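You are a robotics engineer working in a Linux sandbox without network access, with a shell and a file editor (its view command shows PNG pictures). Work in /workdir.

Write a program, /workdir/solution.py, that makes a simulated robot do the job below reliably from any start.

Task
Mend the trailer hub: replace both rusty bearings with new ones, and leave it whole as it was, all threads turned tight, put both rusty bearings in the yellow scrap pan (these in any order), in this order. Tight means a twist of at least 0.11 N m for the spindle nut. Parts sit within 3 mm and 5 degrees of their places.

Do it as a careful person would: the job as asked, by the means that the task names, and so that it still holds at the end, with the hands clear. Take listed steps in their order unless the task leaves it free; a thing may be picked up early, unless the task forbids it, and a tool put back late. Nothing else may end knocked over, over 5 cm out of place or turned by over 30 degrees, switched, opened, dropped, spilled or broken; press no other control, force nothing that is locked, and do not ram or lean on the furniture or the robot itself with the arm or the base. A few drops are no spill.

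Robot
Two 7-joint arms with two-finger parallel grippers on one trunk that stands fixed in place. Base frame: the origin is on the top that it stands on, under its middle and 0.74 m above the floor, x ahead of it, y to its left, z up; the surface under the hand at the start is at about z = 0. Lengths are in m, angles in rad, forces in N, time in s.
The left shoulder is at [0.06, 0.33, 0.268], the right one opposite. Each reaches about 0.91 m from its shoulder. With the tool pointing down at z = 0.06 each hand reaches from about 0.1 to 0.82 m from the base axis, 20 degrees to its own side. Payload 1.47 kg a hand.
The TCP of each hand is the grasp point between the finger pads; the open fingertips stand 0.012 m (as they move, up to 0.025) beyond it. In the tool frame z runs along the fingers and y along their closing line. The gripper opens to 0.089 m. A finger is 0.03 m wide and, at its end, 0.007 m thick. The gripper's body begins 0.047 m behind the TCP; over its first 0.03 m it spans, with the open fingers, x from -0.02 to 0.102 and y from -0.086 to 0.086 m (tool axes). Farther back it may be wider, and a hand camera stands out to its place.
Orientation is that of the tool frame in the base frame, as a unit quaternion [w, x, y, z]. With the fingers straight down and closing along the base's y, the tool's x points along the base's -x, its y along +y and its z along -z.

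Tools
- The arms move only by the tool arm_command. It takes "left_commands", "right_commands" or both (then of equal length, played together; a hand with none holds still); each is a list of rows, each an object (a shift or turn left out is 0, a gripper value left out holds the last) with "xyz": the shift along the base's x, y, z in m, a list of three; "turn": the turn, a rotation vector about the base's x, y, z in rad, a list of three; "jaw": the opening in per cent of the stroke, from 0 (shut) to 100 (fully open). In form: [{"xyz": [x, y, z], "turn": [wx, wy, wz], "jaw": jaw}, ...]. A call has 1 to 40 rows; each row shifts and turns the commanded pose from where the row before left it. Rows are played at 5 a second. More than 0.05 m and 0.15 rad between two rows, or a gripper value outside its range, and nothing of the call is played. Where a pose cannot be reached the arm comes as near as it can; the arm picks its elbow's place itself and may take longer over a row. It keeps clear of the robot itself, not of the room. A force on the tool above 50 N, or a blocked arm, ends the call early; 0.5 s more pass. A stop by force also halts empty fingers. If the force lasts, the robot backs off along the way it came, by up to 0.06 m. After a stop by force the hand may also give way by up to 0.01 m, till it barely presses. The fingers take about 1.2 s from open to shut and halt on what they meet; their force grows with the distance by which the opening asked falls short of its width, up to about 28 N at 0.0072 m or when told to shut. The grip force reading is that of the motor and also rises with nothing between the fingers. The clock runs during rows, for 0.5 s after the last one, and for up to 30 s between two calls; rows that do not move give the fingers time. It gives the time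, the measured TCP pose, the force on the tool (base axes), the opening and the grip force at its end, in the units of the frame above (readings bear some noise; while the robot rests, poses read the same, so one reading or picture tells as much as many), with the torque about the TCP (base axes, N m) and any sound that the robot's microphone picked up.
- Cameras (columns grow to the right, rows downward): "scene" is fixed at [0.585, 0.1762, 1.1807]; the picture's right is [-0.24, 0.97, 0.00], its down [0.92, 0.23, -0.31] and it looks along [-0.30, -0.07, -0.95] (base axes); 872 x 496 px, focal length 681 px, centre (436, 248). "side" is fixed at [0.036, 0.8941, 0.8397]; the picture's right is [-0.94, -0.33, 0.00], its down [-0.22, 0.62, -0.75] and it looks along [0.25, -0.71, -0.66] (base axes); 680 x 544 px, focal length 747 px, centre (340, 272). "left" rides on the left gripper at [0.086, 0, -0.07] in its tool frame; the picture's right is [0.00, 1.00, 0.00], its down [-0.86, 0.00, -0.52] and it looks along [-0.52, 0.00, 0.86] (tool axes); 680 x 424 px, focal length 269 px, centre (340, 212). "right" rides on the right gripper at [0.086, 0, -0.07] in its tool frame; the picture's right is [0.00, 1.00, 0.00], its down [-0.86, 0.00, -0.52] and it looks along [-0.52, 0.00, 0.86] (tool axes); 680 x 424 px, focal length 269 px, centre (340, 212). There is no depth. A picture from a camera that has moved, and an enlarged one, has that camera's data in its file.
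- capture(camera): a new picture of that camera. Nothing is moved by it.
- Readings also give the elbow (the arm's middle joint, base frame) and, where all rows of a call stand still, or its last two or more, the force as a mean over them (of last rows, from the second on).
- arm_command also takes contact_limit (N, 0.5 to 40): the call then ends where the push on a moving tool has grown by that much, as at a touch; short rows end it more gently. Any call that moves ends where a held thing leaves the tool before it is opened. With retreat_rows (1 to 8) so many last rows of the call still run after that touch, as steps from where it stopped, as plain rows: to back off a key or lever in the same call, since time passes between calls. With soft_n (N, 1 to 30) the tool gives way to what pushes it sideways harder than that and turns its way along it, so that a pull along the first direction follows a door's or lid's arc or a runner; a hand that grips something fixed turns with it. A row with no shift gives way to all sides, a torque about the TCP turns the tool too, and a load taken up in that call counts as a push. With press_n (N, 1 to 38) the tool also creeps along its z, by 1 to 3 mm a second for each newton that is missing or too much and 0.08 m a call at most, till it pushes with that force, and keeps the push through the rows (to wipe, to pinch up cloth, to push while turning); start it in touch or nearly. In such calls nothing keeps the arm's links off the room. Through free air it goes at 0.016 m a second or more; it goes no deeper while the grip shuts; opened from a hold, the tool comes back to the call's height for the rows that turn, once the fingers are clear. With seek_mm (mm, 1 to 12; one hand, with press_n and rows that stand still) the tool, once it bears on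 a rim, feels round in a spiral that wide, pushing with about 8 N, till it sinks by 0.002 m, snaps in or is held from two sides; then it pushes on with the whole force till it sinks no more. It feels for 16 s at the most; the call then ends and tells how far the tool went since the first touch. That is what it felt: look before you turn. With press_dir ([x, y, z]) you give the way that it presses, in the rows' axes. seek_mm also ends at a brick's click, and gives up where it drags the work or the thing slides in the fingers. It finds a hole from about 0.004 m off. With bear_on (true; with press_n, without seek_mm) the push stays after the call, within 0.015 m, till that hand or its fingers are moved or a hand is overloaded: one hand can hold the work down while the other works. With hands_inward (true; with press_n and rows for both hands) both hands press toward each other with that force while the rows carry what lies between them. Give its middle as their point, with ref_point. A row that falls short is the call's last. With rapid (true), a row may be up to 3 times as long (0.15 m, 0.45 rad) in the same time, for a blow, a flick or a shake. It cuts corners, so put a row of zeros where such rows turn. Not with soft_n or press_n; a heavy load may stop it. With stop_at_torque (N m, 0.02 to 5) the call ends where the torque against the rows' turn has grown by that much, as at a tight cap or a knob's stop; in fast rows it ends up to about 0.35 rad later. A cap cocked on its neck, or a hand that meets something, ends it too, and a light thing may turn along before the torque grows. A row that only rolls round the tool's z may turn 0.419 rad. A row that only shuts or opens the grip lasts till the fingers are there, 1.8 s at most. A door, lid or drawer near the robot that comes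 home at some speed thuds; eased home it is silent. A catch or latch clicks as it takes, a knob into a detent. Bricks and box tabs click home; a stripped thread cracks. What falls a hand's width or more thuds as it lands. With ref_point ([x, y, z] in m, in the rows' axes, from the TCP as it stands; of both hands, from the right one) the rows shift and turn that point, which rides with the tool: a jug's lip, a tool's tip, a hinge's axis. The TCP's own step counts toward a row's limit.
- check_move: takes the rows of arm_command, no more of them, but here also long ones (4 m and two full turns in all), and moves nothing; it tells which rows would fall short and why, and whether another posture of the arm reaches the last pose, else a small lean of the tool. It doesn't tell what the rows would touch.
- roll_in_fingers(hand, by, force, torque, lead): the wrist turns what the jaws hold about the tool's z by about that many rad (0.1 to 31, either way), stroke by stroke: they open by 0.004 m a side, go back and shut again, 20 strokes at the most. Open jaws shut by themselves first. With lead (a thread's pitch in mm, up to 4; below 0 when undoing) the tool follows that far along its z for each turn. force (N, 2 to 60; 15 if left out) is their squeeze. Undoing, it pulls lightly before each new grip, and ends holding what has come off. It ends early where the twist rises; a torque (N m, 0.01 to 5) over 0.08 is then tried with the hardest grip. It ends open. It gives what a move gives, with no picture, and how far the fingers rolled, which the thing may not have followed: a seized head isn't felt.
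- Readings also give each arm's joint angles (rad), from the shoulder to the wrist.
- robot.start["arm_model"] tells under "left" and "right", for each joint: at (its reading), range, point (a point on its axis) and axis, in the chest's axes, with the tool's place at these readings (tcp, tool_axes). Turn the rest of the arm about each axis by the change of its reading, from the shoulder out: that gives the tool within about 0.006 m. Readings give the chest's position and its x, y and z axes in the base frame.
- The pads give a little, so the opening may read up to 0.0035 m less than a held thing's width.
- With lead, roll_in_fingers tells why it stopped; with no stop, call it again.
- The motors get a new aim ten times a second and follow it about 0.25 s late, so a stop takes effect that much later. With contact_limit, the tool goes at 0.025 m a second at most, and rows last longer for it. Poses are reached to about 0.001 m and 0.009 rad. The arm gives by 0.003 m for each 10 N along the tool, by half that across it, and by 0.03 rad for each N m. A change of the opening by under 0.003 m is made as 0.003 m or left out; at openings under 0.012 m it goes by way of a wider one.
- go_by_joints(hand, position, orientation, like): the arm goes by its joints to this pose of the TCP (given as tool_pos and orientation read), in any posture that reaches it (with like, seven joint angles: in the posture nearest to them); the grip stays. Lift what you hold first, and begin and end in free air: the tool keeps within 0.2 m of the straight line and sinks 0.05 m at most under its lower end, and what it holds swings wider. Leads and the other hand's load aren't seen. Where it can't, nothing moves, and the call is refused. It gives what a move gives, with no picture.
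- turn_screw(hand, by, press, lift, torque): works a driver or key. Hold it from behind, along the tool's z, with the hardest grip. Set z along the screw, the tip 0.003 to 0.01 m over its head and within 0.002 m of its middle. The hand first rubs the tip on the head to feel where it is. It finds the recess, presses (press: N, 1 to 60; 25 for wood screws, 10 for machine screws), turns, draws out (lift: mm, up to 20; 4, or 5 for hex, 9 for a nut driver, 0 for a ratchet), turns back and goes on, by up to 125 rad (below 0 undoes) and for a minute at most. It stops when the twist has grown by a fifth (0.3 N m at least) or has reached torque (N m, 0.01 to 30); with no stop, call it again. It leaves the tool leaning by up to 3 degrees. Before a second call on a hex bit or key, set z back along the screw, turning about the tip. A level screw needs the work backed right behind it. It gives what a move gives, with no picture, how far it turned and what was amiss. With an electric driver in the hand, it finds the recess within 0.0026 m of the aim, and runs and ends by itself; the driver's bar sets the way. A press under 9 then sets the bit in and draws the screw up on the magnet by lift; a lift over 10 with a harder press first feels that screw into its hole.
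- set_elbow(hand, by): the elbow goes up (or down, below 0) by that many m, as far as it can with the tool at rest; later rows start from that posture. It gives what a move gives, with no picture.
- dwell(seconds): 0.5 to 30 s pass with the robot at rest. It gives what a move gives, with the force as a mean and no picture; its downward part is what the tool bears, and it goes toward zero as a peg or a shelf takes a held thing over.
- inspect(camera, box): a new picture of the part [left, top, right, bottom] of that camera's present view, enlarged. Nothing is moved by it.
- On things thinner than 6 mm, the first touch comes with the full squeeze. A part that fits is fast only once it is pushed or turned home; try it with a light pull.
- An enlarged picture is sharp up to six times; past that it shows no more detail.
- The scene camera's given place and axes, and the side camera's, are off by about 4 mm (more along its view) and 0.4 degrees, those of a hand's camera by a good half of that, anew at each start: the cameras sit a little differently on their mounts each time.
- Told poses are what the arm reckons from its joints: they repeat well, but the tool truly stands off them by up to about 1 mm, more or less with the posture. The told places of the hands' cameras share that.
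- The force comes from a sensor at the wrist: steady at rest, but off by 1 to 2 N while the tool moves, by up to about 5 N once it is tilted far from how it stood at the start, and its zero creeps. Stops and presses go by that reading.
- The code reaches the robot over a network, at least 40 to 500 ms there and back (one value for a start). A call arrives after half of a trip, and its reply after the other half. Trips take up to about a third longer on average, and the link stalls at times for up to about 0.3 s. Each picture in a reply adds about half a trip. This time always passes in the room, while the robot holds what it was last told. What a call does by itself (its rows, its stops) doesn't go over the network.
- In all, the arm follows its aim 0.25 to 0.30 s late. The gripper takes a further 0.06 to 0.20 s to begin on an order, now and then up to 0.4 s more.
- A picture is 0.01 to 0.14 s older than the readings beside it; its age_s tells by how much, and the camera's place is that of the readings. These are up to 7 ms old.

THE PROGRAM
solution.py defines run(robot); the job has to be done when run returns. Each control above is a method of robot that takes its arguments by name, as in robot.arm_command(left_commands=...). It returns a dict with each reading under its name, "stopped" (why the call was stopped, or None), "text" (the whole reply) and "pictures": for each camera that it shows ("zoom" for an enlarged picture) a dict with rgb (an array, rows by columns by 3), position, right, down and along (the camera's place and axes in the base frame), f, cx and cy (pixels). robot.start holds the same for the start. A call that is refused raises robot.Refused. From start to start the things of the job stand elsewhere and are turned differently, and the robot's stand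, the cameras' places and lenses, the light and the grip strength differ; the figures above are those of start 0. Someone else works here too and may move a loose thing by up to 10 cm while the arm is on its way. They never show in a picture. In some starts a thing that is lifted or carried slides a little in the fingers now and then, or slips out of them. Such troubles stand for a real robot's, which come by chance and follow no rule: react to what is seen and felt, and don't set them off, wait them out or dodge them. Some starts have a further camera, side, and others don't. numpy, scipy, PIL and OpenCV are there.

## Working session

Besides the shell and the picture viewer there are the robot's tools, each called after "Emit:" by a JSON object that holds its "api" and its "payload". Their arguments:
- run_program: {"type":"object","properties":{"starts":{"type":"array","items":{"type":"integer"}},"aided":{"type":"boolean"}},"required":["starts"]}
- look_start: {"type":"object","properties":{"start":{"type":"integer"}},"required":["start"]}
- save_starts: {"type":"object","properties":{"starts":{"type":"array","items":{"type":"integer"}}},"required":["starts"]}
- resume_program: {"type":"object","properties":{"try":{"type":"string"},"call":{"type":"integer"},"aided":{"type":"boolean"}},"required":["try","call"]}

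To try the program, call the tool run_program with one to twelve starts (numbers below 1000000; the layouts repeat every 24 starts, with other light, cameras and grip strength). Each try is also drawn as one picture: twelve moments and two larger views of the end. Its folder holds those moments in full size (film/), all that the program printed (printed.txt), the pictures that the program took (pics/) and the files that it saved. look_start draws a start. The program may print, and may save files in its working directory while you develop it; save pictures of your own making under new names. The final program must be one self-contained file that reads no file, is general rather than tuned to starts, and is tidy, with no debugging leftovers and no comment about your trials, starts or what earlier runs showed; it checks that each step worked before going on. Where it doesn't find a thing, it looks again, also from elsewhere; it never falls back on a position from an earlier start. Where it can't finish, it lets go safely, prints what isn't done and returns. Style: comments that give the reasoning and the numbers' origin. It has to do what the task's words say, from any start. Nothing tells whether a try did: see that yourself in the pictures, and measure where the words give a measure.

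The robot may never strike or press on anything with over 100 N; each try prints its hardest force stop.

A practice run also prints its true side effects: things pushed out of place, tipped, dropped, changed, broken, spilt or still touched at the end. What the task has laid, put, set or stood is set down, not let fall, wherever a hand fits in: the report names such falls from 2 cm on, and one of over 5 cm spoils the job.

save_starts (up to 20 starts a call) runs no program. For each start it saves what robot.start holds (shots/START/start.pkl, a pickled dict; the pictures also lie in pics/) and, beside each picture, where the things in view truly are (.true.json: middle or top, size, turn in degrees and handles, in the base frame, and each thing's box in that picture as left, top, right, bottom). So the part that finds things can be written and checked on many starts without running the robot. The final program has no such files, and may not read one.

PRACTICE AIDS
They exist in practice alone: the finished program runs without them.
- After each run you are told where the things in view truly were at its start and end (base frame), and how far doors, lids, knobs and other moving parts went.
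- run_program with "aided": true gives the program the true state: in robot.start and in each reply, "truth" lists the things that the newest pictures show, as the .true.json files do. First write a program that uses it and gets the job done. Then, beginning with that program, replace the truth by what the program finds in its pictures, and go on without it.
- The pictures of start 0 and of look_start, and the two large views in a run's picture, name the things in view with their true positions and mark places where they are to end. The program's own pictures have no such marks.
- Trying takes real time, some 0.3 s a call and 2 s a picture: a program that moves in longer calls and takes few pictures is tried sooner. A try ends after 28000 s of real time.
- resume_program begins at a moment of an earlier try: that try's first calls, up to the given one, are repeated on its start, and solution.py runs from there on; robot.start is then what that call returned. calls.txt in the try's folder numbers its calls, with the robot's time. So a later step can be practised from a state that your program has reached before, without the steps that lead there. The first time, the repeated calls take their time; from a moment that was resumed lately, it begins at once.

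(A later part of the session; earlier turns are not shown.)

View /workdir/pics/m_scene0.png

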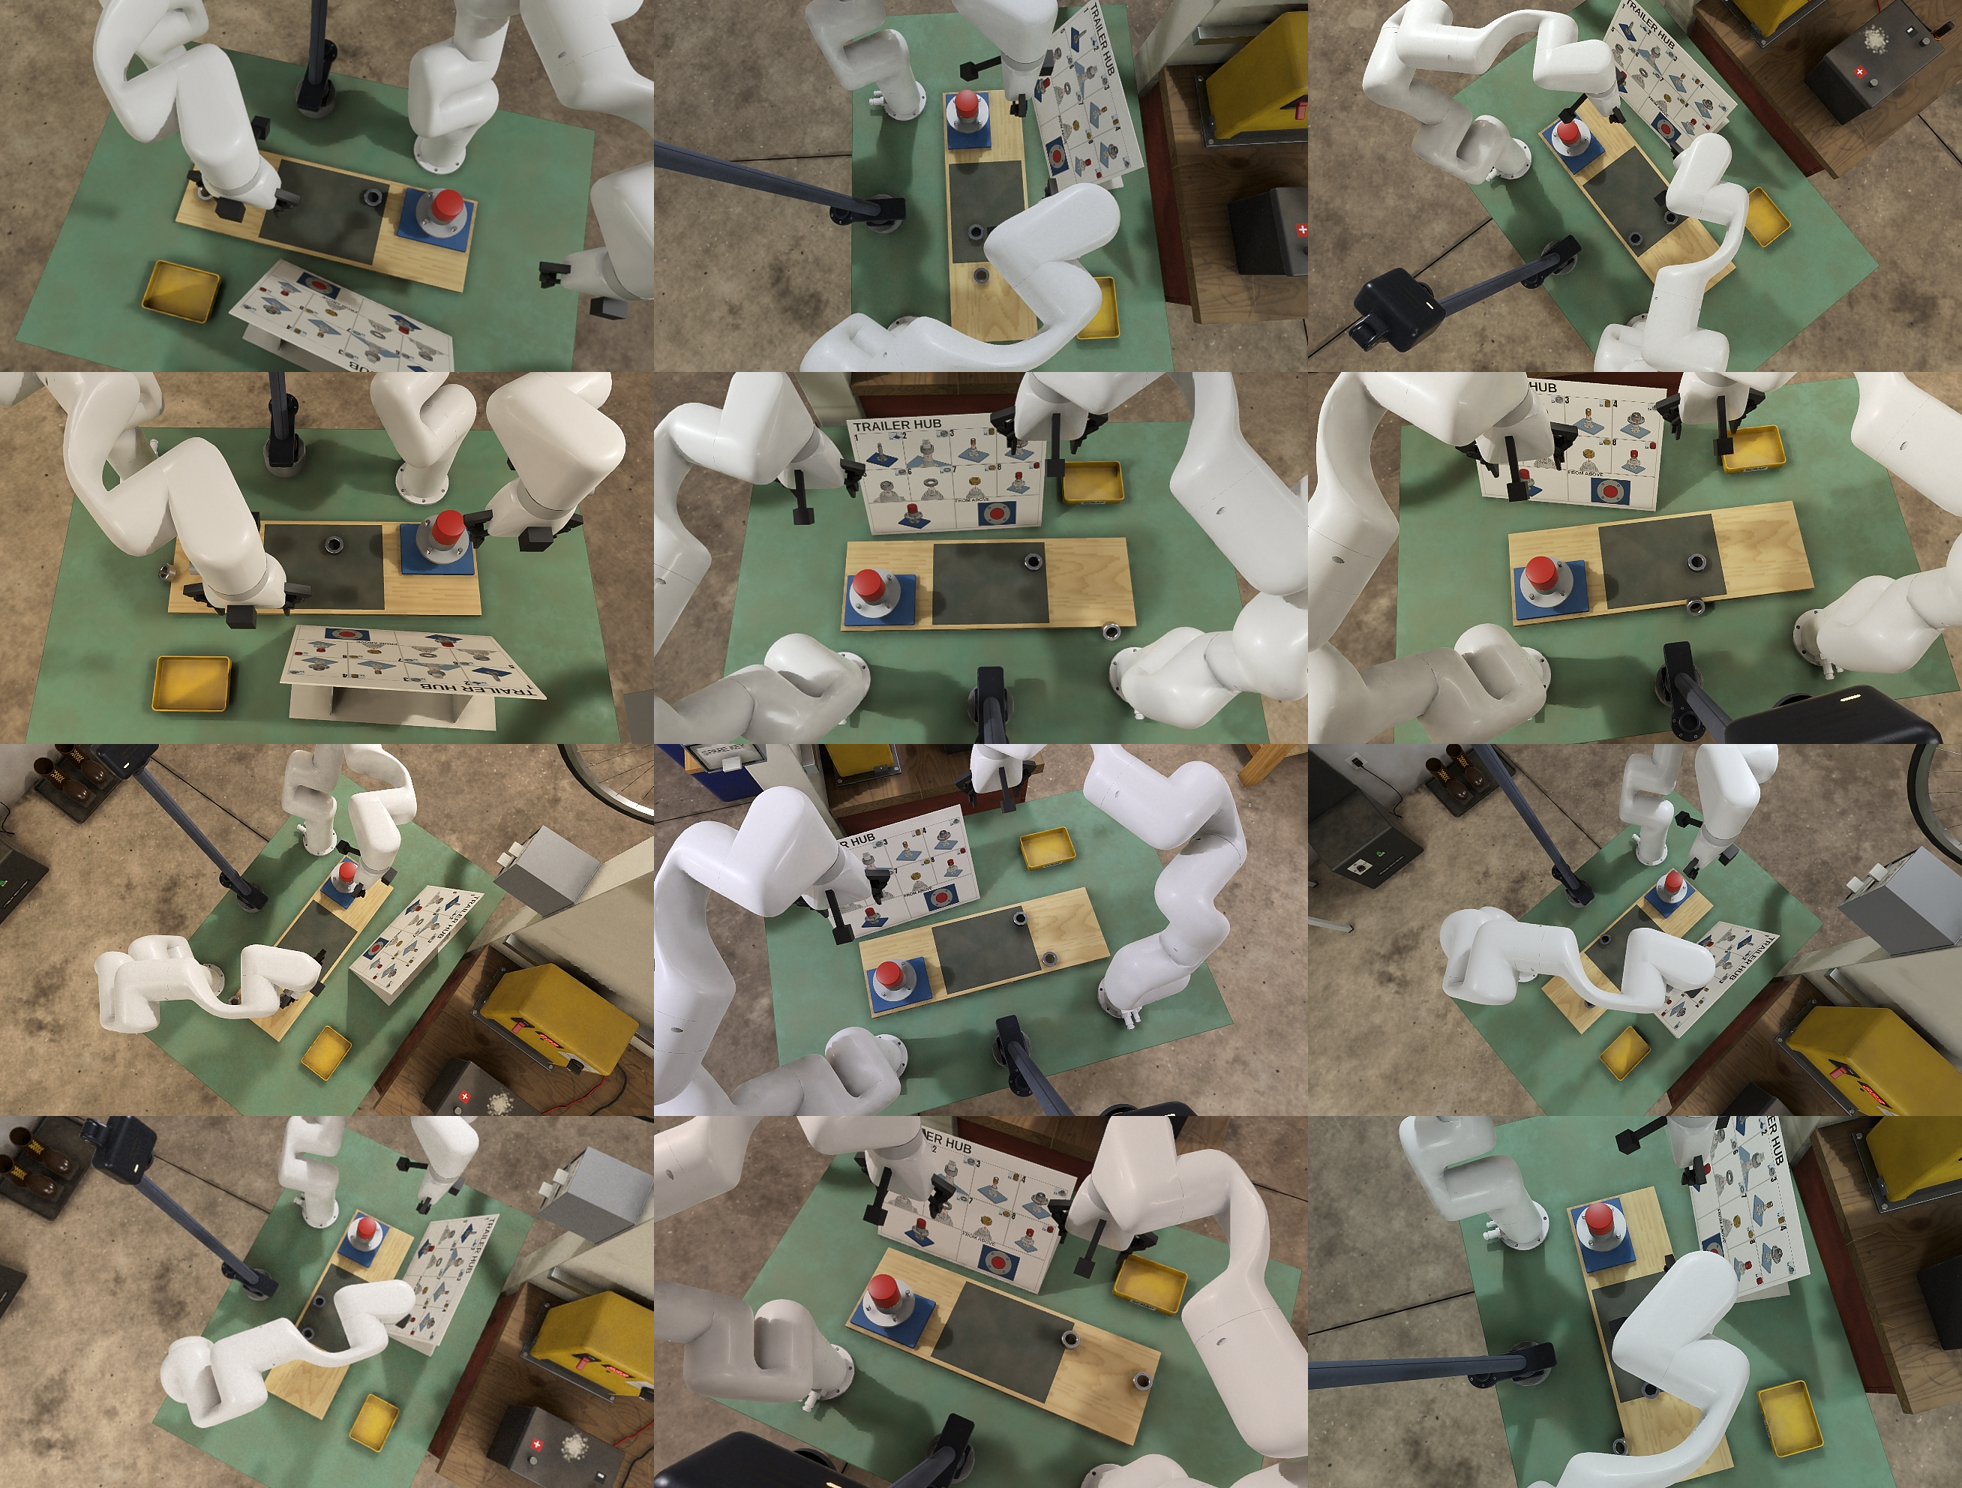

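```bash
cd /workdir; cat > solution.py <<'EOF'
import numpy as np
from PIL import Image
def run(robot):
    print([a for a in dir(robot) if not a.startswith('_')])
    r=robot.inspect(camera='scene', box=[250,50,530,220])
    print(r.keys(), r['text'], {k:{a:b for a,b in v.items() if a!='rgb'} for k,v in r['pictures'].items()}, r['pictures']['zoom']['rgb'].shape)
    robot.inspect(camera='scene', box=[250,60,390,140])
    robot.inspect(camera='scene', box=[380,60,520,140])
    robot.inspect(camera='scene', box=[250,120,390,210])
    robot.inspect(camera='scene', box=[380,120,520,210])
    robot.inspect(camera='scene', box=[240,240,380,350])
    robot.inspect(camera='scene', box=[470,230,540,280])
    robot.inspect(camera='scene', box=[570,320,640,370])
    r=robot.capture(camera='side')
    print(r.keys(), r['text'])
EOF
```

```text
(no output)
```

Emit:
{"api": "run_program", "payload": {"starts": [4], "aided": true}}

```text
start 4: the program ran to its end; ended at 1 s after 9 calls; force stops 0; side effects: none; picture: runs/003_start4/film.png
truly, at the start (base frame, m): new blue bearing middle [0.324, -0.109, 0.026], turned 103.0 degrees; new blue bearing middle [0.16, -0.278, 0.018], turned 17.0 degrees; hub body middle [0.24, 0.25, 0.1], turned -90.0 degrees; dust cap middle [0.24, 0.25, 0.144], turned -90.0 degrees; yellow scrap pan inside top [0.54, -0.27, 0.004], turned -90.0 degrees; axle stand middle [0.24, 0.25, 0.085], turned -90.0 degrees; hub leaflet middle [0.514, 0.078, 0.133], turned -88.0 degrees
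truly, at the end (base frame, m): new blue bearing middle [0.324, -0.109, 0.026], turned 103.0 degrees; new blue bearing middle [0.16, -0.278, 0.018], turned 17.0 degrees; hub body middle [0.24, 0.25, 0.1], turned -90.0 degrees; dust cap middle [0.24, 0.25, 0.144], turned -90.0 degrees; yellow scrap pan inside top [0.54, -0.27, 0.004], turned -90.0 degrees; axle stand middle [0.24, 0.25, 0.085], turned -90.0 degrees; hub leaflet middle [0.514, 0.078, 0.133], turned -88.0 degrees
['Refused', 'start']
dict_keys(['stopped', 'text', '2.92 times; it has an f, cx and cy of its own', 'truth', 'pictures']) 2.92 times; it has an f, cx and cy of its own {'zoom': {'position': array([-0.0449,  0.0224,  1.1186]), 'right': array([-0.0157, -0.9999,  0.    ]), 'down': array([-0.9426,  0.0148, -0.3336]), 'along': array([ 0.3335, -0.0052, -0.9427]), 'f': 1889.4, 'cx': 570.2, 'cy': 577.7, 'age_s': 0.106}} (496, 872, 3)
dict_keys(['stopped', 'text', 'taken', 'truth', 'pictures']) taken
```

```bash
cd /workdir; ls -R runs/003_start4; cat runs/003_start4/calls.txt; python3 -c "
from PIL import Image
import glob
fs=sorted(glob.glob('runs/003_start4/pics/*zoom*.png'))
print(fs)
ims=[Image.open(f).convert('RGB') for f in fs]
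W=Image.new('RGB',(872*2,496*4))
for j,i in enumerate(ims[:8]): W.paste(i,((j%2)*872,(j//2)*496))
W.save('pics/z.png')
"
```

```text
runs/003_start4:
calls.txt
film
film.png
pics
printed.txt
solution.py

runs/003_start4/film:
00_0s.png
01_0s.png
02_0s.png
03_0s.png
04_0s.png
05_0s.png
06_1s.png
07_1s.png
08_1s.png
09_1s.png
10_1s.png
11_1s.png

runs/003_start4/pics:
000_left.json
000_left.png
000_right.json
000_right.png
000_scene.json
000_scene.png
000_side.json
000_side.png
001_zoom.json
001_zoom.png
002_zoom.json
002_zoom.png
003_zoom.json
003_zoom.png
004_zoom.json
004_zoom.png
005_zoom.json
005_zoom.png
006_zoom.json
006_zoom.png
007_zoom.json
007_zoom.png
008_zoom.json
008_zoom.png
009_side.json
009_side.png
1 0.1 s inspect
2 0.2 s inspect
3 0.4 s inspect
4 0.5 s inspect
5 0.7 s inspect
6 0.8 s inspect
7 0.9 s inspect
8 1.1 s inspect
9 1.2 s capture
['runs/003_start4/pics/001_zoom.png', 'runs/003_start4/pics/002_zoom.png', 'runs/003_start4/pics/003_zoom.png', 'runs/003_start4/pics/004_zoom.png', 'runs/003_start4/pics/005_zoom.png', 'runs/003_start4/pics/006_zoom.png', 'runs/003_start4/pics/007_zoom.png', 'runs/003_start4/pics/008_zoom.png']
```

View /workdir/pics/z.png

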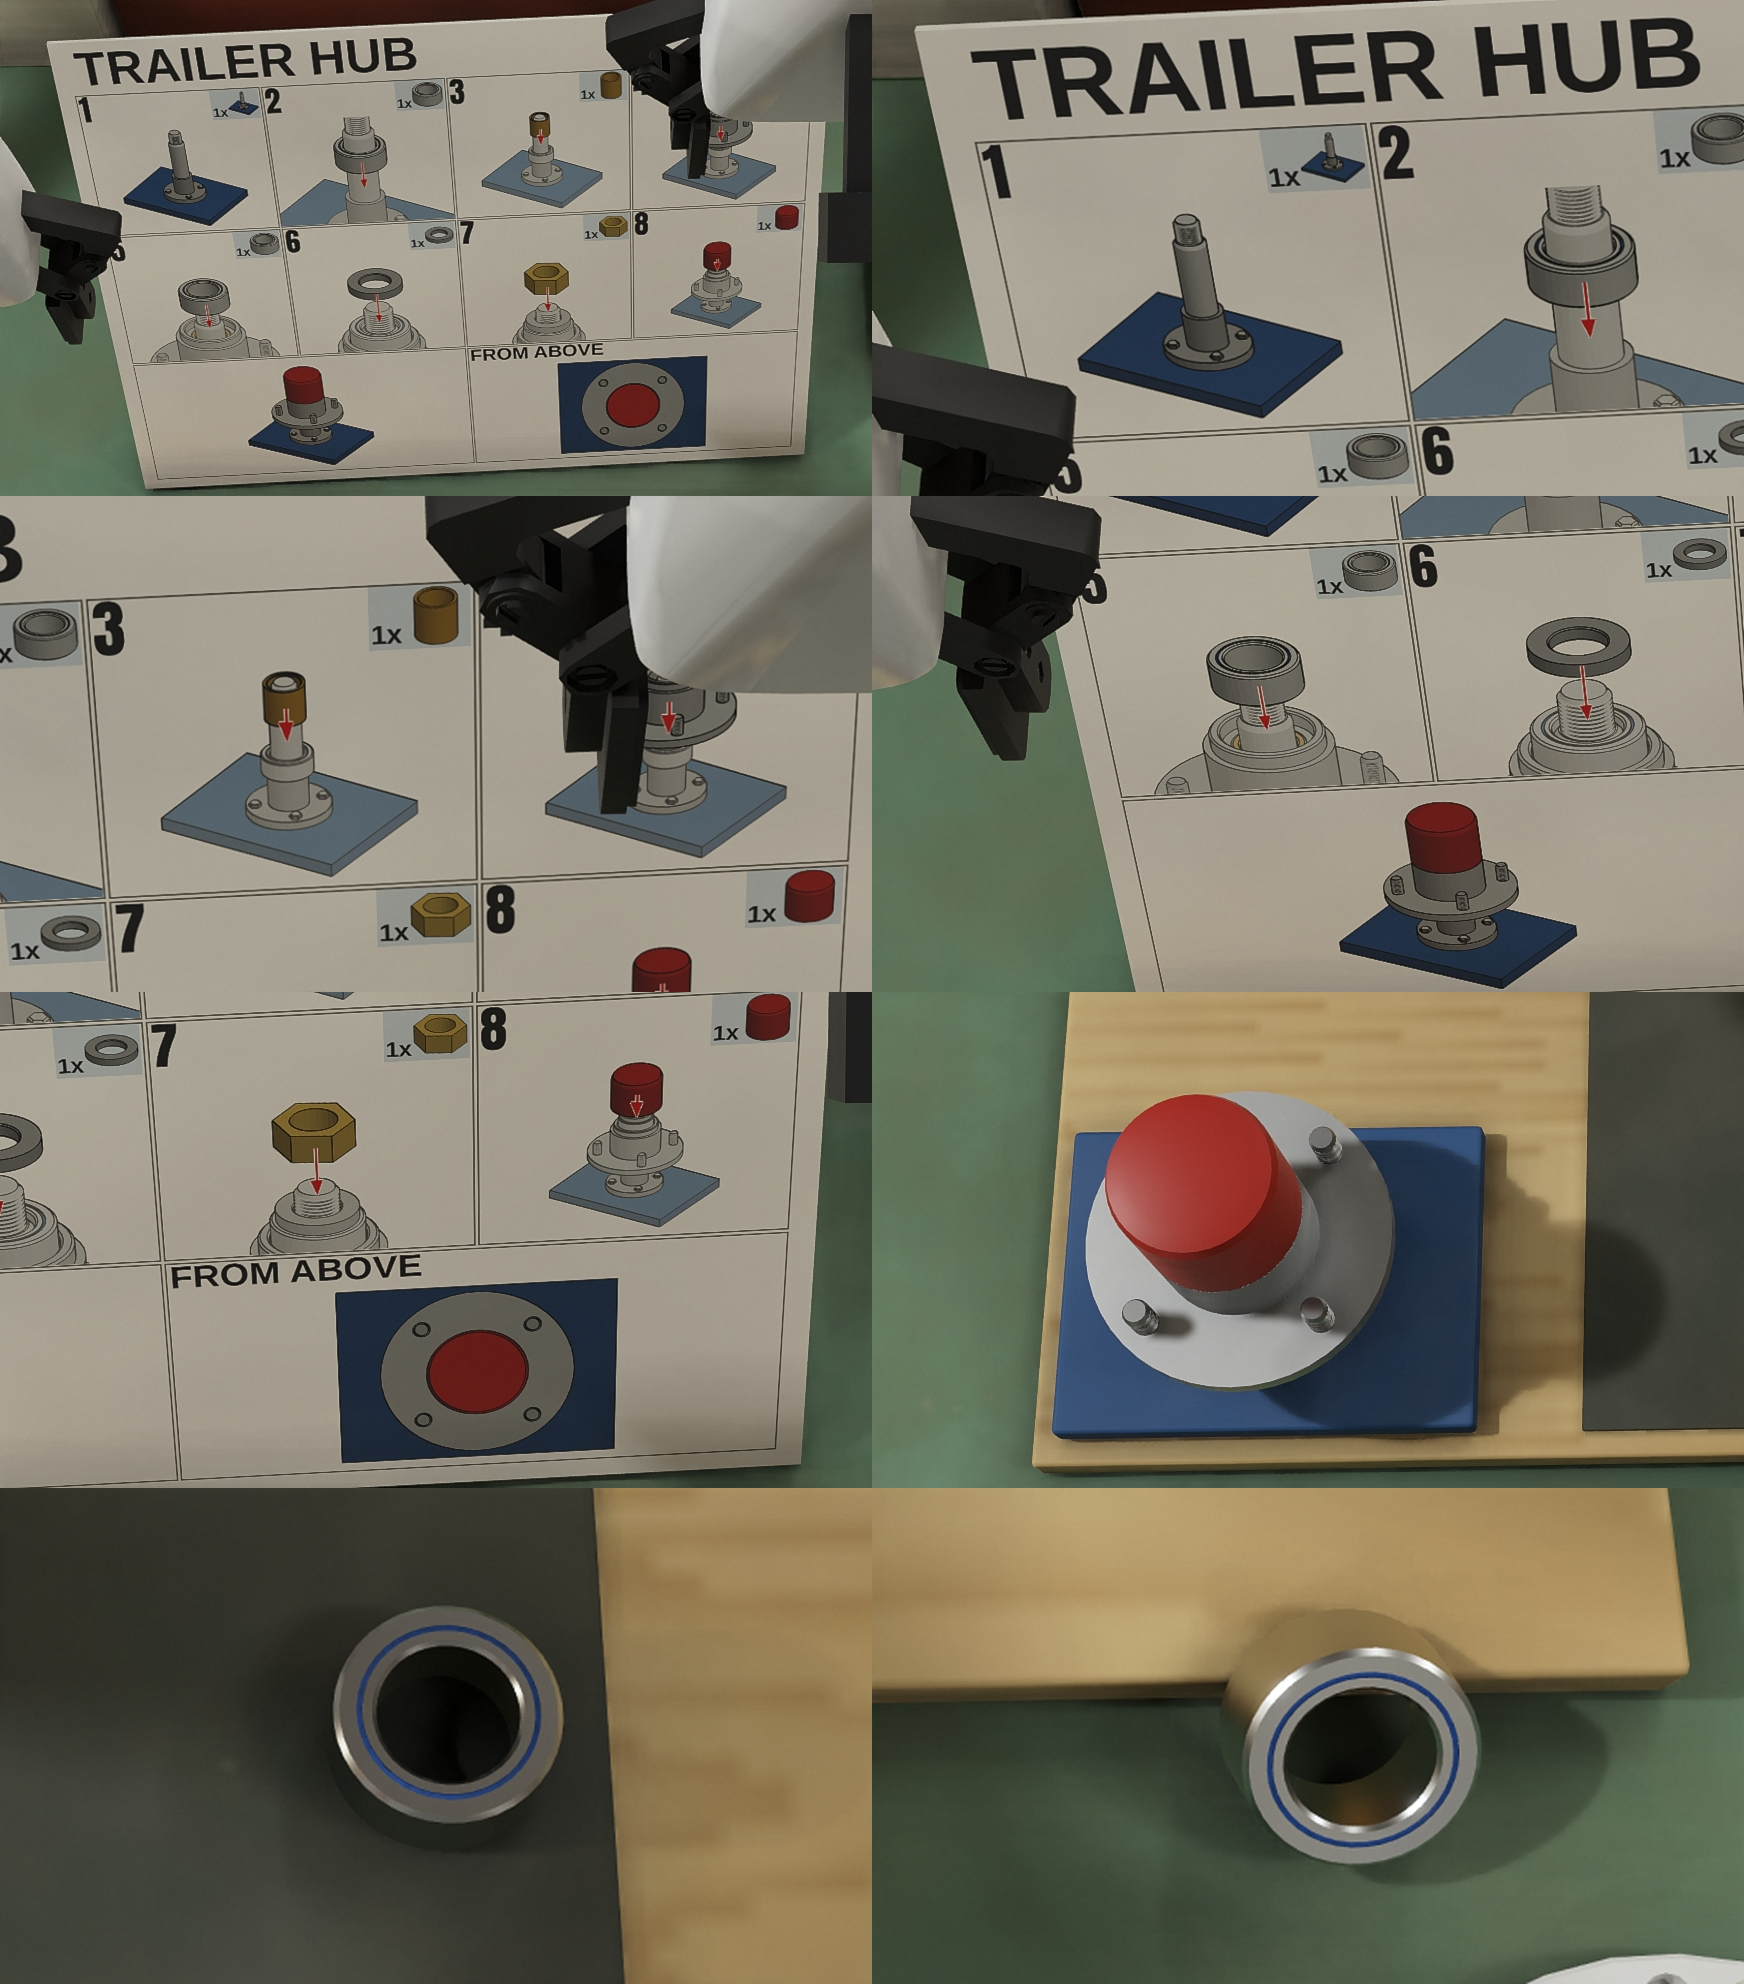

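```bash
mkdir -p /workdir/dev; cd /workdir; cat > dev/lib0.py <<'EOF'
import numpy as np, cv2, pickle
from scipy.spatial.transform import Rotation as Rot
np.set_printoptions(precision=4, suppress=True, linewidth=160)
DOWN=np.array([[-1.,0,0],[0,1,0],[0,0,-1]])
def down(yaw=0.): return Rot.from_rotvec([0,0,yaw]).as_matrix()@DOWN
def q2m(q): return Rot.from_quat([q[1],q[2],q[3],q[0]]).as_matrix()
def m2q(m):
    q=Rot.from_matrix(m).as_quat(); return [float(q[3]),float(q[0]),float(q[1]),float(q[2])]
class B:
    def __init__(s,robot):
        s.r=robot; s.st=dict(robot.start)
    def upd(s,r,h=None,tag=''):
        s.st.update(r); s.last=r
        if h:
            print(tag,'t',r.get('time'),h,np.array(s.st[h+'_tool_pos']),'F',s.st[h+'_wrist_force'],'T',s.st[h+'_torque'],'w',s.st[h+'_grip_width'],'g',s.st[h+'_grasp_force'],'stop',r['stopped'],'pics',list(r.get('pictures',{})))
            extra=[l for l in r['text'].split('\n') if not l.startswith(('left_','right_','time','chest'))]
            if extra: print('    >>',extra)
        return r
    def pos(s,h): return np.array(s.st[h+'_tool_pos'])
    def rot(s,h): return q2m(s.st[h+'_orientation'])
    def rows(s,h,p=None,R=None,step=0.04,jaw=None,turn=0.14):
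        d=np.zeros(3) if p is None else np.array(p)-s.pos(h)
        w=np.zeros(3) if R is None else Rot.from_matrix(R@s.rot(h).T).as_rotvec()
        n=int(max(1,np.ceil(np.linalg.norm(d)/step),np.ceil(np.linalg.norm(w)/turn)))
        row={'xyz':(d/n).tolist(),'turn':(w/n).tolist()}
        if jaw is not None: row['jaw']=jaw
        return [dict(row) for _ in range(n)]
    def cmd(s,h,rows,tag='',**k):
        return s.upd(s.r.arm_command(**{h+'_commands':rows},**k),h,tag)
    def move(s,h,p=None,R=None,step=0.04,jaw=None,tag='move',**k):
        rows=s.rows(h,p,R,step,jaw)
        while rows:
            r=s.cmd(h,rows[:40],tag,**k); rows=rows[40:]
            if r['stopped']: break
        return r
    def by(s,h,d,**k): return s.move(h,s.pos(h)+d,**k)
    def jaw(s,h,w):
        return s.cmd(h,[{'jaw':float(np.clip(w/0.089*100,0,100))}],'jaw')
    def truth(s,r=None):
        for t in (r or s.last).get('truth',[]) if not isinstance((r or s.last).get('truth'),dict) else (r or s.last)['truth']['things']:
            if any(k in t['name'] for k in ('leaflet','board','pan','switch')): continue
            print('      ',{a:b for a,b in t.items() if a!='box'})
    def cam(s,c):
        r=s.r.capture(camera=c); s.last=r; return r['pictures'][c]
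    def zoom(s,c,p,size):
        pic=s.cam(c); u,v,z=proj(pic,p); H,W=pic['rgb'].shape[:2]
        hh=max(size*pic['f']/z/2,H/12); hw=hh*W/H
        u=np.clip(u,hw,W-hw); v=np.clip(v,hh,H-hh)
        r=s.r.inspect(camera=c,box=[int(u-hw),int(v-hh),int(u+hw),int(v+hh)]); s.last=r
        return r['pictures']['zoom']
def proj(pic,p):
    d=np.array(p)-pic['position']; z=d@pic['along']
    return pic['cx']+pic['f']*(d@pic['right'])/z, pic['cy']+pic['f']*(d@pic['down'])/z, z
EOF
cat > dev/e1.py <<'EOF'
def run(robot):
    b=B(robot); H=np.array([0.24,0.25,0])
    z=lambda v:np.array([0,0,v])
    # right hand as a side camera
    R=down(np.pi/2)
    R=Rot.from_rotvec([0.6,0,0]).as_matrix()@R
    print(R)
    b.move('right',[0.28,-0.05,0.25],down(0))
    print(robot.check_move(right_commands=b.rows('right',[0.24,0.07,0.12],R,step=1,turn=3))['text'])
    b.move('right',[0.24,0.07,0.12],R)
    print(b.st['right_joint angles'])
    b.zoom('right',H+z(0.11),0.16); b.truth()
    b.move('left',H+z(0.25),down(0))
    print(b.st['left_joint angles'])
    b.zoom('left',H+z(0.15),0.12); b.truth()
    b.move('left',H+z(0.15),down(0))
    b.move('left',H+z(0.15),down(0))
    print(b.st['left_joint angles'])
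    b.jaw('left',0.0)
    b.zoom('right',H+z(0.13),0.12)
    for i in range(6):
        b.by('left',z(0.003))
    b.zoom('right',H+z(0.13),0.12); b.truth()
EOF
cat dev/lib0.py dev/e1.py > solution.py
```

```text
(no output)
```

Emit:
{"api": "run_program", "payload": {"starts": [1], "aided": true}}

```text
start 1: the program ran to its end; ended at 21 s after 21 calls; force stops 0; side effects: wj dust cap is still touched; picture: runs/004_start1/film.png
truly, at the start (base frame, m): new blue bearing middle [0.254, -0.175, 0.024], turned 45.0 degrees; new blue bearing middle [0.246, -0.062, 0.026], turned 108.0 degrees; hub body middle [0.24, 0.25, 0.1], turned -90.0 degrees; dust cap middle [0.24, 0.25, 0.144], turned -90.0 degrees; yellow scrap pan inside top [0.54, -0.27, 0.004], turned -90.0 degrees; hub leaflet middle [0.532, 0.238, 0.133], turned -82.0 degrees; axle stand middle [0.24, 0.25, 0.085], turned -90.0 degrees; hub board middle [0.28, 0.0, 0.009], turned -90.0 degrees
truly, at the end (base frame, m): new blue bearing middle [0.254, -0.175, 0.024], turned 45.0 degrees; new blue bearing middle [0.246, -0.062, 0.026], turned 108.0 degrees; hub body middle [0.24, 0.25, 0.1], turned -90.0 degrees; dust cap middle [0.24, 0.25, 0.161], turned -90.0 degrees; rusty bearing middle [0.24, 0.25, 0.076], turned -90.0 degrees; rusty bearing middle [0.24, 0.25, 0.128], turned -90.0 degrees; yellow scrap pan inside top [0.54, -0.27, 0.004], turned -90.0 degrees; axle stand middle [0.24, 0.25, 0.085], turned -90.0 degrees; hub board middle [0.28, 0.0, 0.009], turned -90.0 degrees; hub leaflet middle [0.532, 0.238, 0.133], turned -82.0 degrees
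>> ["left joints allow a turn about the tool's z of: [1.396, -5.934]"]
[0.934, -1.136, -0.525, 2.985, -0.494, 1.278, -2.29]
jaw t 12.4 left [0.2406 0.2502 0.1504] F [-0.1, 0.1, 0.5] T [-0.03, -0.01, 0.01] w 0.0587 g 26.4 stop None pics []
    >> ["left joints allow a turn about the tool's z of: [1.396, -5.934]"]
move t 13.8 left [0.2398 0.2501 0.1512] F [0.1, -0.1, -5.2] T [0.02, -0.01, 0.0] w 0.0587 g 27.0 stop None pics []
    >> ["left joints allow a turn about the tool's z of: [1.396, -5.934]"]
move t 15.5 left [0.2402 0.2501 0.1556] F [0.0, -0.1, -0.1] T [0.02, -0.01, 0.0] w 0.0587 g 27.8 stop None pics []
    >> ["left joints allow a turn about the tool's z of: [1.396, -5.76]", 'heard: pop']
move t 17.3 left [0.2398 0.2503 0.1589] F [0.2, -0.2, -0.2] T [0.03, 0.02, 0.0] w 0.0587 g 27.1 stop None pics []
    >> ["left joints allow a turn about the tool's z of: [1.396, -5.76]"]
move t 18.2 left [0.2402 0.2504 0.1618] F [0.1, -0.1, -0.3] T [0.02, 0.01, 0.0] w 0.0587 g 26.9 stop None pics []
    >> ["left joints allow a turn about the tool's z of: [1.396, -5.76]"]
move t 19.1 left [0.2403 0.2502 0.1651] F [0.1, 0.0, -0.4] T [0.0, 0.01, 0.0] w 0.0587 g 27.0 stop None pics []
    >> ["left joints allow a turn about the tool's z of: [1.396, -5.76]"]
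move t 20.0 left [0.2402 0.2502 0.1681] F [0.1, 0.0, -0.3] T [0.01, 0.02, 0.01] w 0.0587 g 26.8 stop None pics []
    >> ["left joints allow a turn about the tool's z of: [1.571, -5.585]"]
       {'name': 'new blue bearing', 'centre': [0.254, -0.175, 0.024], 'size': [0.041, 0.041, 0.018], 'yaw': 45.0, 'tilt': 0, 'foot_top_z': [0.015, 0.033]}
       {'name': 'new blue bearing', 'centre': [0.246, -0.062, 0.026], 'size': [0.041, 0.041, 0.018], 'yaw': 108.0, 'tilt': 0, 'foot_top_z': [0.017, 0.035]}
       {'name': 'hub body', 'centre': [0.24, 0.25, 0.1], 'size': [0.112, 0.112, 0.054], 'yaw': -90.0, 'tilt': 0, 'foot_top_z': [0.073, 0.127]}
       {'name': 'dust cap', 'centre': [0.24, 0.25, 0.161], 'size': [0.059, 0.059, 0.05], 'yaw': -90.0, 'tilt': 0, 'foot_top_z': [0.136, 0.186]}
       {'name': 'rusty bearing', 'centre': [0.24, 0.25, 0.076], 'size': [0.041, 0.041, 0.018], 'yaw': -90.0, 'tilt': 0, 'foot_top_z': [0.067, 0.085]}
       {'name': 'rusty bearing', 'centre': [0.24, 0.25, 0.128], 'size': [0.041, 0.041, 0.018], 'yaw': -90.0, 'tilt': 0, 'foot_top_z': [0.119, 0.137]}
       {'name': 'axle stand', 'centre': [0.24, 0.25, 0.085], 'size': [0.16, 0.12, 0.14], 'yaw': -90.0, 'tilt': 0, 'foot_top_z': [0.015, 0.155]}
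```

```bash
cd /workdir; head -30 runs/004_start1/printed.txt | cut -c1-260; cat runs/004_start1/calls.txt; ls runs/004_start1/pics; cat > dev/mont.py <<'EOF'
import sys,glob
from PIL import Image, ImageDraw
out=sys.argv[1]; cols=int(sys.argv[2]); fs=sys.argv[3:]
ims=[Image.open(f).convert('RGB') for f in fs]
w=max(i.size[0] for i in ims); h=max(i.size[1] for i in ims)
W=Image.new('RGB',(w*cols,h*((len(ims)+cols-1)//cols)))
for j,(i,f) in enumerate(zip(ims,fs)):
    ImageDraw.Draw(i).text((3,3),f.split('/')[-1],fill=(255,255,0))
    W.paste(i,((j%cols)*w,(j//cols)*h))
if W.size[0]>2000: W=W.resize((2000,int(W.size[1]*2000/W.size[0])))
W.save(out)
EOF
python3 dev/mont.py pics/z.png 2 runs/004_start1/pics/0{0[1-9],[1-9]?}_*.png
```

```text
[[-0.     -1.      0.    ]
 [-0.8253  0.      0.5646]
 [-0.5646  0.     -0.8253]]
move t 1.9 right [ 0.2794 -0.0499  0.2502] F [-0.2, -0.2, 0.3] T [0.04, -0.03, 0.01] w 0.0887 g 0.2 stop None pics []
    >> ["right joints allow a turn about the tool's z of: [6.109, -1.92]"]
every row is in reach
move t 5.2 right [0.2401 0.0707 0.1205] F [-0.4, -0.2, -0.1] T [0.01, -0.02, -0.05] w 0.0887 g 0.1 stop None pics []
    >> ["right joints allow a turn about the tool's z of: [6.283, -0.349]"]
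[2.445, -0.44, -1.6, 2.688, -0.904, 0.012, -3.072]
       {'name': 'new blue bearing', 'centre': [0.254, -0.175, 0.024], 'size': [0.041, 0.041, 0.018], 'yaw': 45.0, 'tilt': 0, 'foot_top_z': [0.015, 0.033]}
       {'name': 'new blue bearing', 'centre': [0.246, -0.062, 0.026], 'size': [0.041, 0.041, 0.018], 'yaw': 108.0, 'tilt': 0, 'foot_top_z': [0.017, 0.035]}
       {'name': 'hub body', 'centre': [0.24, 0.25, 0.1], 'size': [0.112, 0.112, 0.054], 'yaw': -90.0, 'tilt': 0, 'foot_top_z': [0.073, 0.127]}
       {'name': 'dust cap', 'centre': [0.24, 0.25, 0.144], 'size': [0.059, 0.059, 0.05], 'yaw': -90.0, 'tilt': 0, 'foot_top_z': [0.119, 0.169]}
       {'name': 'rusty bearing', 'centre': [0.24, 0.25, 0.076], 'size': [0.041, 0.041, 0.018], 'yaw': -90.0, 'tilt': 0, 'foot_top_z': [0.067, 0.085]}
       {'name': 'axle stand', 'centre': [0.24, 0.25, 0.085], 'size': [0.16, 0.12, 0.14], 'yaw': -90.0, 'tilt': 0, 'foot_top_z': [0.015, 0.155]}
move t 7.4 left [0.2401 0.2495 0.25  ] F [0.2, 0.1, 0.0] T [-0.01, 0.02, 0.02] w 0.0887 g 0.1 stop None pics []
    >> ["left joints allow a turn about the tool's z of: [1.92, -6.109]"]
[1.012, -1.152, -0.38, 2.719, -0.347, 1.545, -2.283]
       {'name': 'new blue bearing', 'centre': [0.254, -0.175, 0.024], 'size': [0.041, 0.041, 0.018], 'yaw': 45.0, 'tilt': 0, 'foot_top_z': [0.015, 0.033]}
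       {'name': 'new blue bearing', 'centre': [0.246, -0.062, 0.026], 'size': [0.041, 0.041, 0.018], 'yaw': 108.0, 'tilt': 0, 'foot_top_z': [0.017, 0.035]}
       {'name': 'hub body', 'centre': [0.24, 0.25, 0.1], 'size': [0.112, 0.112, 0.054], 'yaw': -90.0, 'tilt': 0, 'foot_top_z': [0.073, 0.127]}
       {'name': 'dust cap', 'centre': [0.24, 0.25, 0.144], 'size': [0.059, 0.059, 0.05], 'yaw': -90.0, 'tilt': 0, 'foot_top_z': [0.119, 0.169]}
       {'name': 'axle stand', 'centre': [0.24, 0.25, 0.085], 'size': [0.16, 0.12, 0.14], 'yaw': -90.0, 'tilt': 0, 'foot_top_z': [0.015, 0.155]}
move t 9.2 left [0.2397 0.2501 0.1503] F [-0.1, -0.1, 0.0] T [0.01, -0.02, 0.0] w 0.0887 g 0.0 stop None pics []
    >> ["left joints allow a turn about the tool's z of: [1.396, -5.934]"]
move t 10.1 left [0.2406 0.2503 0.1503] F [-0.1, -0.1, 0.1] T [0.01, -0.03, 0.0] w 0.0887 g 0.1 stop None pics []
    >> ["left joints allow a turn about the tool's z of: [1.396, -5.934]"]
[0.934, -1.136, -0.525, 2.985, -0.494, 1.278, -2.29]
jaw t 12.4 left [0.2406 0.2502 0.1504] F [-0.1, 0.1, 0.5] T [-0.03, -0.01, 0.01] w 0.0587 g 26.4 stop None pics []
    >> ["left joints allow a turn about the tool's z of: [1.396, -5.934]"]
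1 1.9 s arm_command
2 2.1 s check_move
3 5.2 s arm_command
4 5.4 s capture
5 5.6 s inspect
6 7.4 s arm_command
7 7.6 s capture
8 7.8 s inspect
9 9.2 s arm_command
10 10.1 s arm_command
11 12.4 s arm_command
12 12.6 s capture
13 12.8 s inspect
14 13.8 s arm_command
15 15.5 s arm_command
16 17.3 s arm_command
17 18.2 s arm_command
18 19.1 s arm_command
19 20.0 s arm_command
20 20.2 s capture
21 20.4 s inspect
000_left.json
000_left.png
000_right.json
000_right.png
000_scene.json
000_scene.png
000_side.json
000_side.png
005_right.json
005_right.png
006_zoom.json
006_zoom.png
008_left.json
008_left.png
009_zoom.json
009_zoom.png
014_right.json
014_right.png
015_zoom.json
015_zoom.png
023_right.json
023_right.png
024_zoom.json
024_zoom.png
```

View /workdir/pics/z.png

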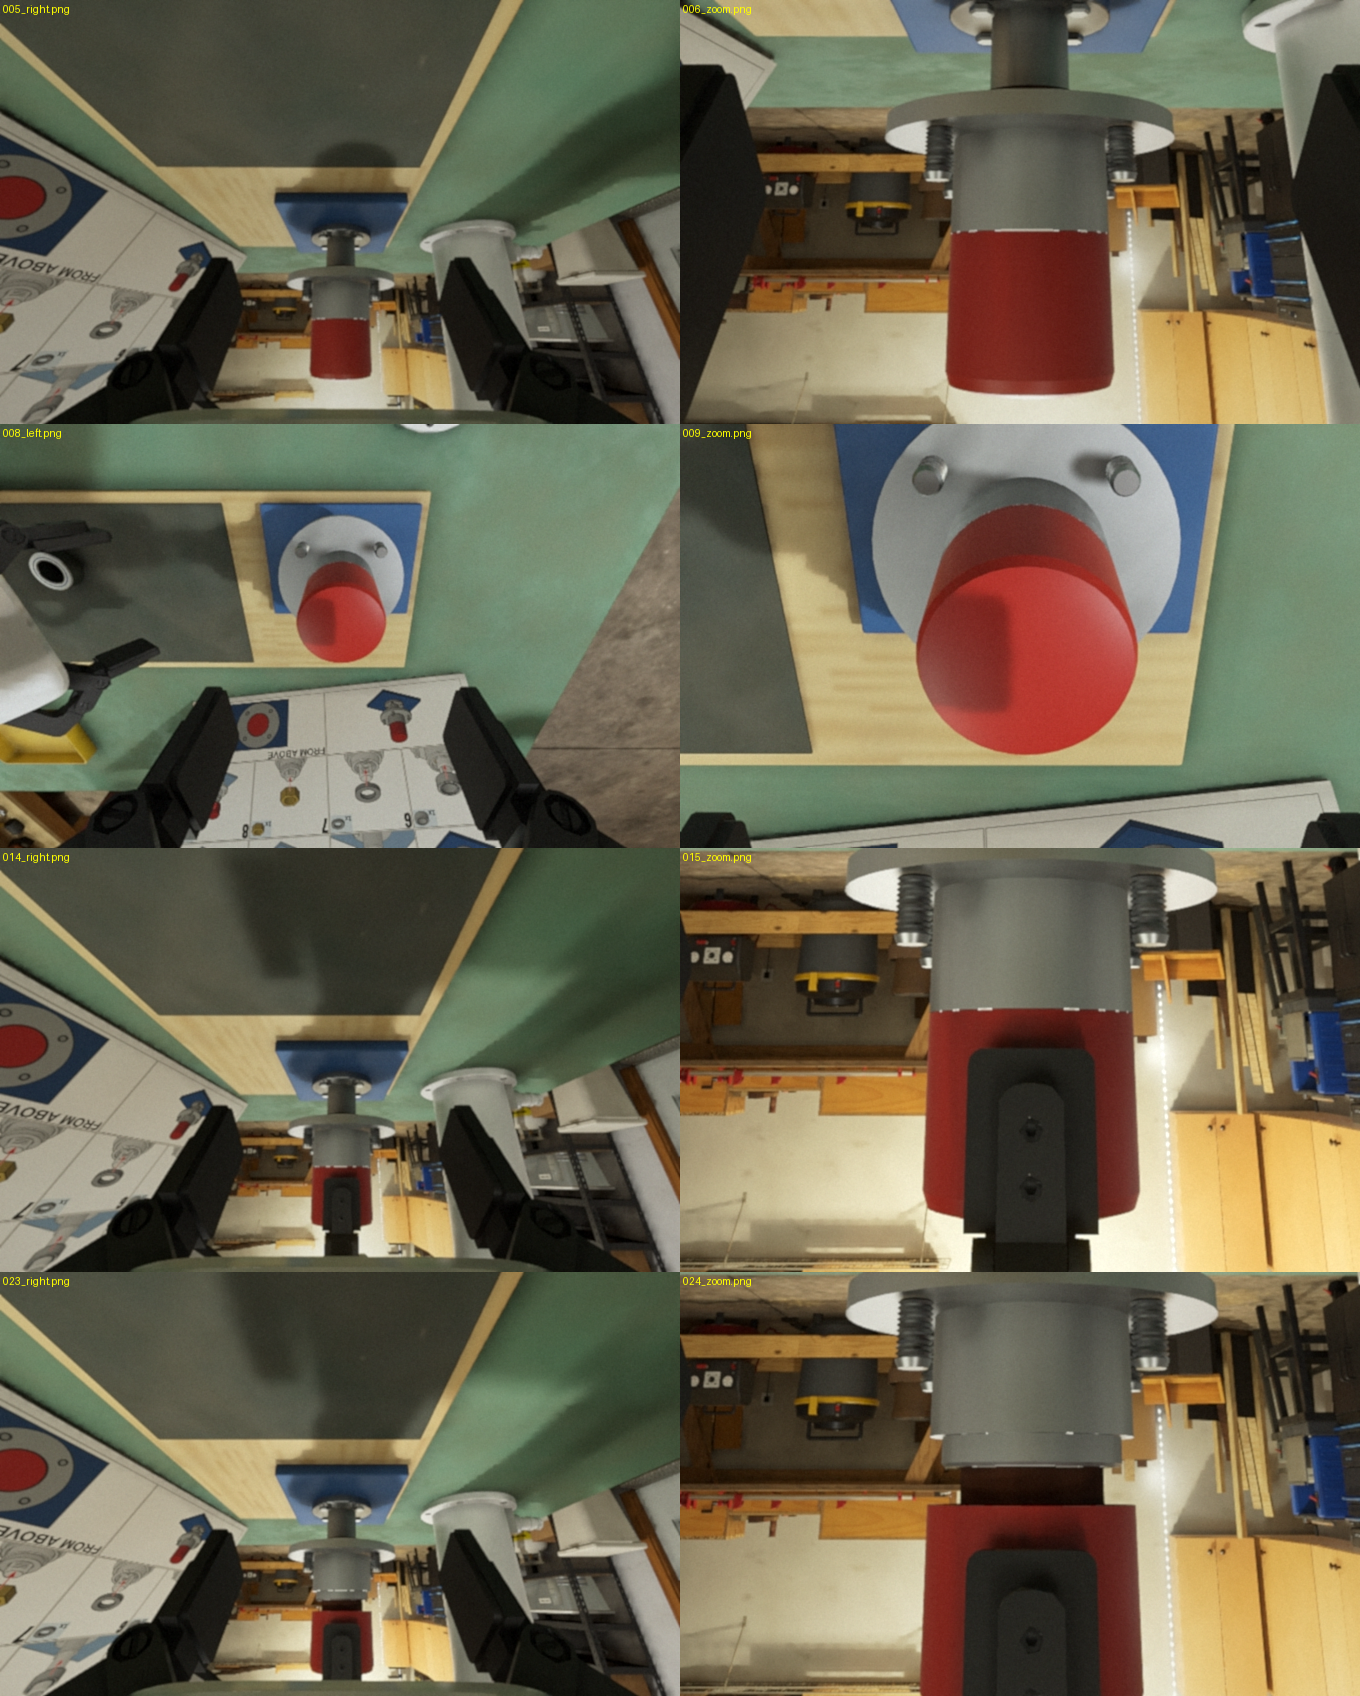

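```bash
cd /workdir; sed -i "s/'left_','right_','time','chest'/'left_','right_','time','chest','left joints','right joints'/" dev/lib0.py; cat > dev/e2.py <<'EOF'
def run(robot):
    b=B(robot); H=np.array([0.24,0.25,0])
    z=lambda v:np.array([0,0,v])
    b.move('left',H+z(0.21),down(0))
    b.zoom('right',H+z(0.135),0.07); b.truth()
    b.move('left',[0.30,0.45,0.21],down(0))
    b.move('left',[0.30,0.45,0.05],down(0))
    b.by('left',z(-0.03),contact_limit=3)
    b.jaw('left',0.089)
    b.by('left',z(0.17))
    b.move('left',H+z(0.19),down(0))
    b.zoom('left',H+z(0.15),0.06); b.truth()
    b.zoom('scene',H+z(0.15),0.06); b.truth()
    b.zoom('side',H+z(0.15),0.06); b.truth()
EOF
cat dev/lib0.py dev/e2.py > solution.py
```

```text
(no output)
```

Emit:
{"api": "resume_program", "payload": {"try": "runs/004_start1", "call": 19, "aided": true}}

```text
start 1: the program ran to its end; ended at 34 s after 15 calls; force stops 0; side effects: none; picture: runs/005_start1/film.png
truly, at the start (base frame, m): new blue bearing middle [0.254, -0.175, 0.024], turned 45.0 degrees; new blue bearing middle [0.246, -0.062, 0.026], turned 108.0 degrees; hub body middle [0.24, 0.25, 0.1], turned -90.0 degrees; dust cap middle [0.24, 0.25, 0.144], turned -90.0 degrees; yellow scrap pan inside top [0.54, -0.27, 0.004], turned -90.0 degrees; hub leaflet middle [0.532, 0.238, 0.133], turned -82.0 degrees; axle stand middle [0.24, 0.25, 0.085], turned -90.0 degrees; hub board middle [0.28, 0.0, 0.009], turned -90.0 degrees
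truly, at the end (base frame, m): new blue bearing middle [0.254, -0.175, 0.024], turned 45.0 degrees; new blue bearing middle [0.246, -0.062, 0.026], turned 108.0 degrees; hub body middle [0.24, 0.25, 0.1], turned -90.0 degrees; thrust washer middle [0.24, 0.25, 0.14], turned -90.0 degrees; spindle nut middle [0.24, 0.25, 0.151], turned -90.0 degrees; dust cap middle [0.3, 0.449, 0.025], turned -90.0 degrees; rusty bearing middle [0.24, 0.25, 0.076], turned -90.0 degrees; rusty bearing middle [0.24, 0.25, 0.128], turned -90.0 degrees; yellow scrap pan inside top [0.54, -0.27, 0.004], turned -90.0 degrees; hub board middle [0.28, 0.0, 0.009], turned -90.0 degrees; axle stand middle [0.24, 0.25, 0.085], turned -90.0 degrees; hub leaflet middle [0.532, 0.238, 0.133], turned -82.0 degrees
 'new blue bearing', 'centre': [0.246, -0.062, 0.026], 'size': [0.041, 0.041, 0.018], 'yaw': 108.0, 'tilt': 0, 'foot_top_z': [0.017, 0.035]}
       {'name': 'hub body', 'centre': [0.24, 0.25, 0.1], 'size': [0.112, 0.112, 0.054], 'yaw': -90.0, 'tilt': 0, 'foot_top_z': [0.073, 0.127]}
       {'name': 'thrust washer', 'centre': [0.24, 0.25, 0.14], 'size': [0.036, 0.036, 0.006], 'yaw': -90.0, 'tilt': 0, 'foot_top_z': [0.137, 0.143]}
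       {'name': 'spindle nut', 'centre': [0.24, 0.25, 0.151], 'size': [0.03, 0.035, 0.015], 'yaw': -90.0, 'tilt': 0, 'foot_top_z': [0.144, 0.159]}
       {'name': 'dust cap', 'centre': [0.3, 0.449, 0.025], 'size': [0.059, 0.059, 0.05], 'yaw': -90.0, 'tilt': 0, 'foot_top_z': [0.0, 0.05]}
       {'name': 'rusty bearing', 'centre': [0.24, 0.25, 0.076], 'size': [0.041, 0.041, 0.018], 'yaw': -90.0, 'tilt': 0, 'foot_top_z': [0.067, 0.085]}
       {'name': 'rusty bearing', 'centre': [0.24, 0.25, 0.128], 'size': [0.041, 0.041, 0.018], 'yaw': -90.0, 'tilt': 0, 'foot_top_z': [0.119, 0.137]}
       {'name': 'axle stand', 'centre': [0.24, 0.25, 0.085], 'size': [0.16, 0.12, 0.14], 'yaw': -90.0, 'tilt': 0, 'foot_top_z': [0.015, 0.155]}
       {'name': 'new blue bearing', 'centre': [0.254, -0.175, 0.024], 'size': [0.041, 0.041, 0.018], 'yaw': 45.0, 'tilt': 0, 'foot_top_z': [0.015, 0.033]}
       {'name': 'new blue bearing', 'centre': [0.246, -0.062, 0.026], 'size': [0.041, 0.041, 0.018], 'yaw': 108.0, 'tilt': 0, 'foot_top_z': [0.017, 0.035]}
       {'name': 'hub body', 'centre': [0.24, 0.25, 0.1], 'size': [0.112, 0.112, 0.054], 'yaw': -90.0, 'tilt': 0, 'foot_top_z': [0.073, 0.127]}
       {'name': 'thrust washer', 'centre': [0.24, 0.25, 0.14], 'size': [0.036, 0.036, 0.006], 'yaw': -90.0, 'tilt': 0, 'foot_top_z': [0.137, 0.143]}
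       {'name': 'spindle nut', 'centre': [0.24, 0.25, 0.151], 'size': [0.03, 0.035, 0.015], 'yaw': -90.0, 'tilt': 0, 'foot_top_z': [0.144, 0.159]}
       {'name': 'dust cap', 'centre': [0.3, 0.449, 0.025], 'size': [0.059, 0.059, 0.05], 'yaw': -90.0, 'tilt': 0, 'foot_top_z': [0.0, 0.05]}
       {'name': 'rusty bearing', 'centre': [0.24, 0.25, 0.076], 'size': [0.041, 0.041, 0.018], 'yaw': -90.0, 'tilt': 0, 'foot_top_z': [0.067, 0.085]}
       {'name': 'rusty bearing', 'centre': [0.24, 0.25, 0.128], 'size': [0.041, 0.041, 0.018], 'yaw': -90.0, 'tilt': 0, 'foot_top_z': [0.119, 0.137]}
       {'name': 'axle stand', 'centre': [0.24, 0.25, 0.085], 'size': [0.16, 0.12, 0.14], 'yaw': -90.0, 'tilt': 0, 'foot_top_z': [0.015, 0.155]}
```

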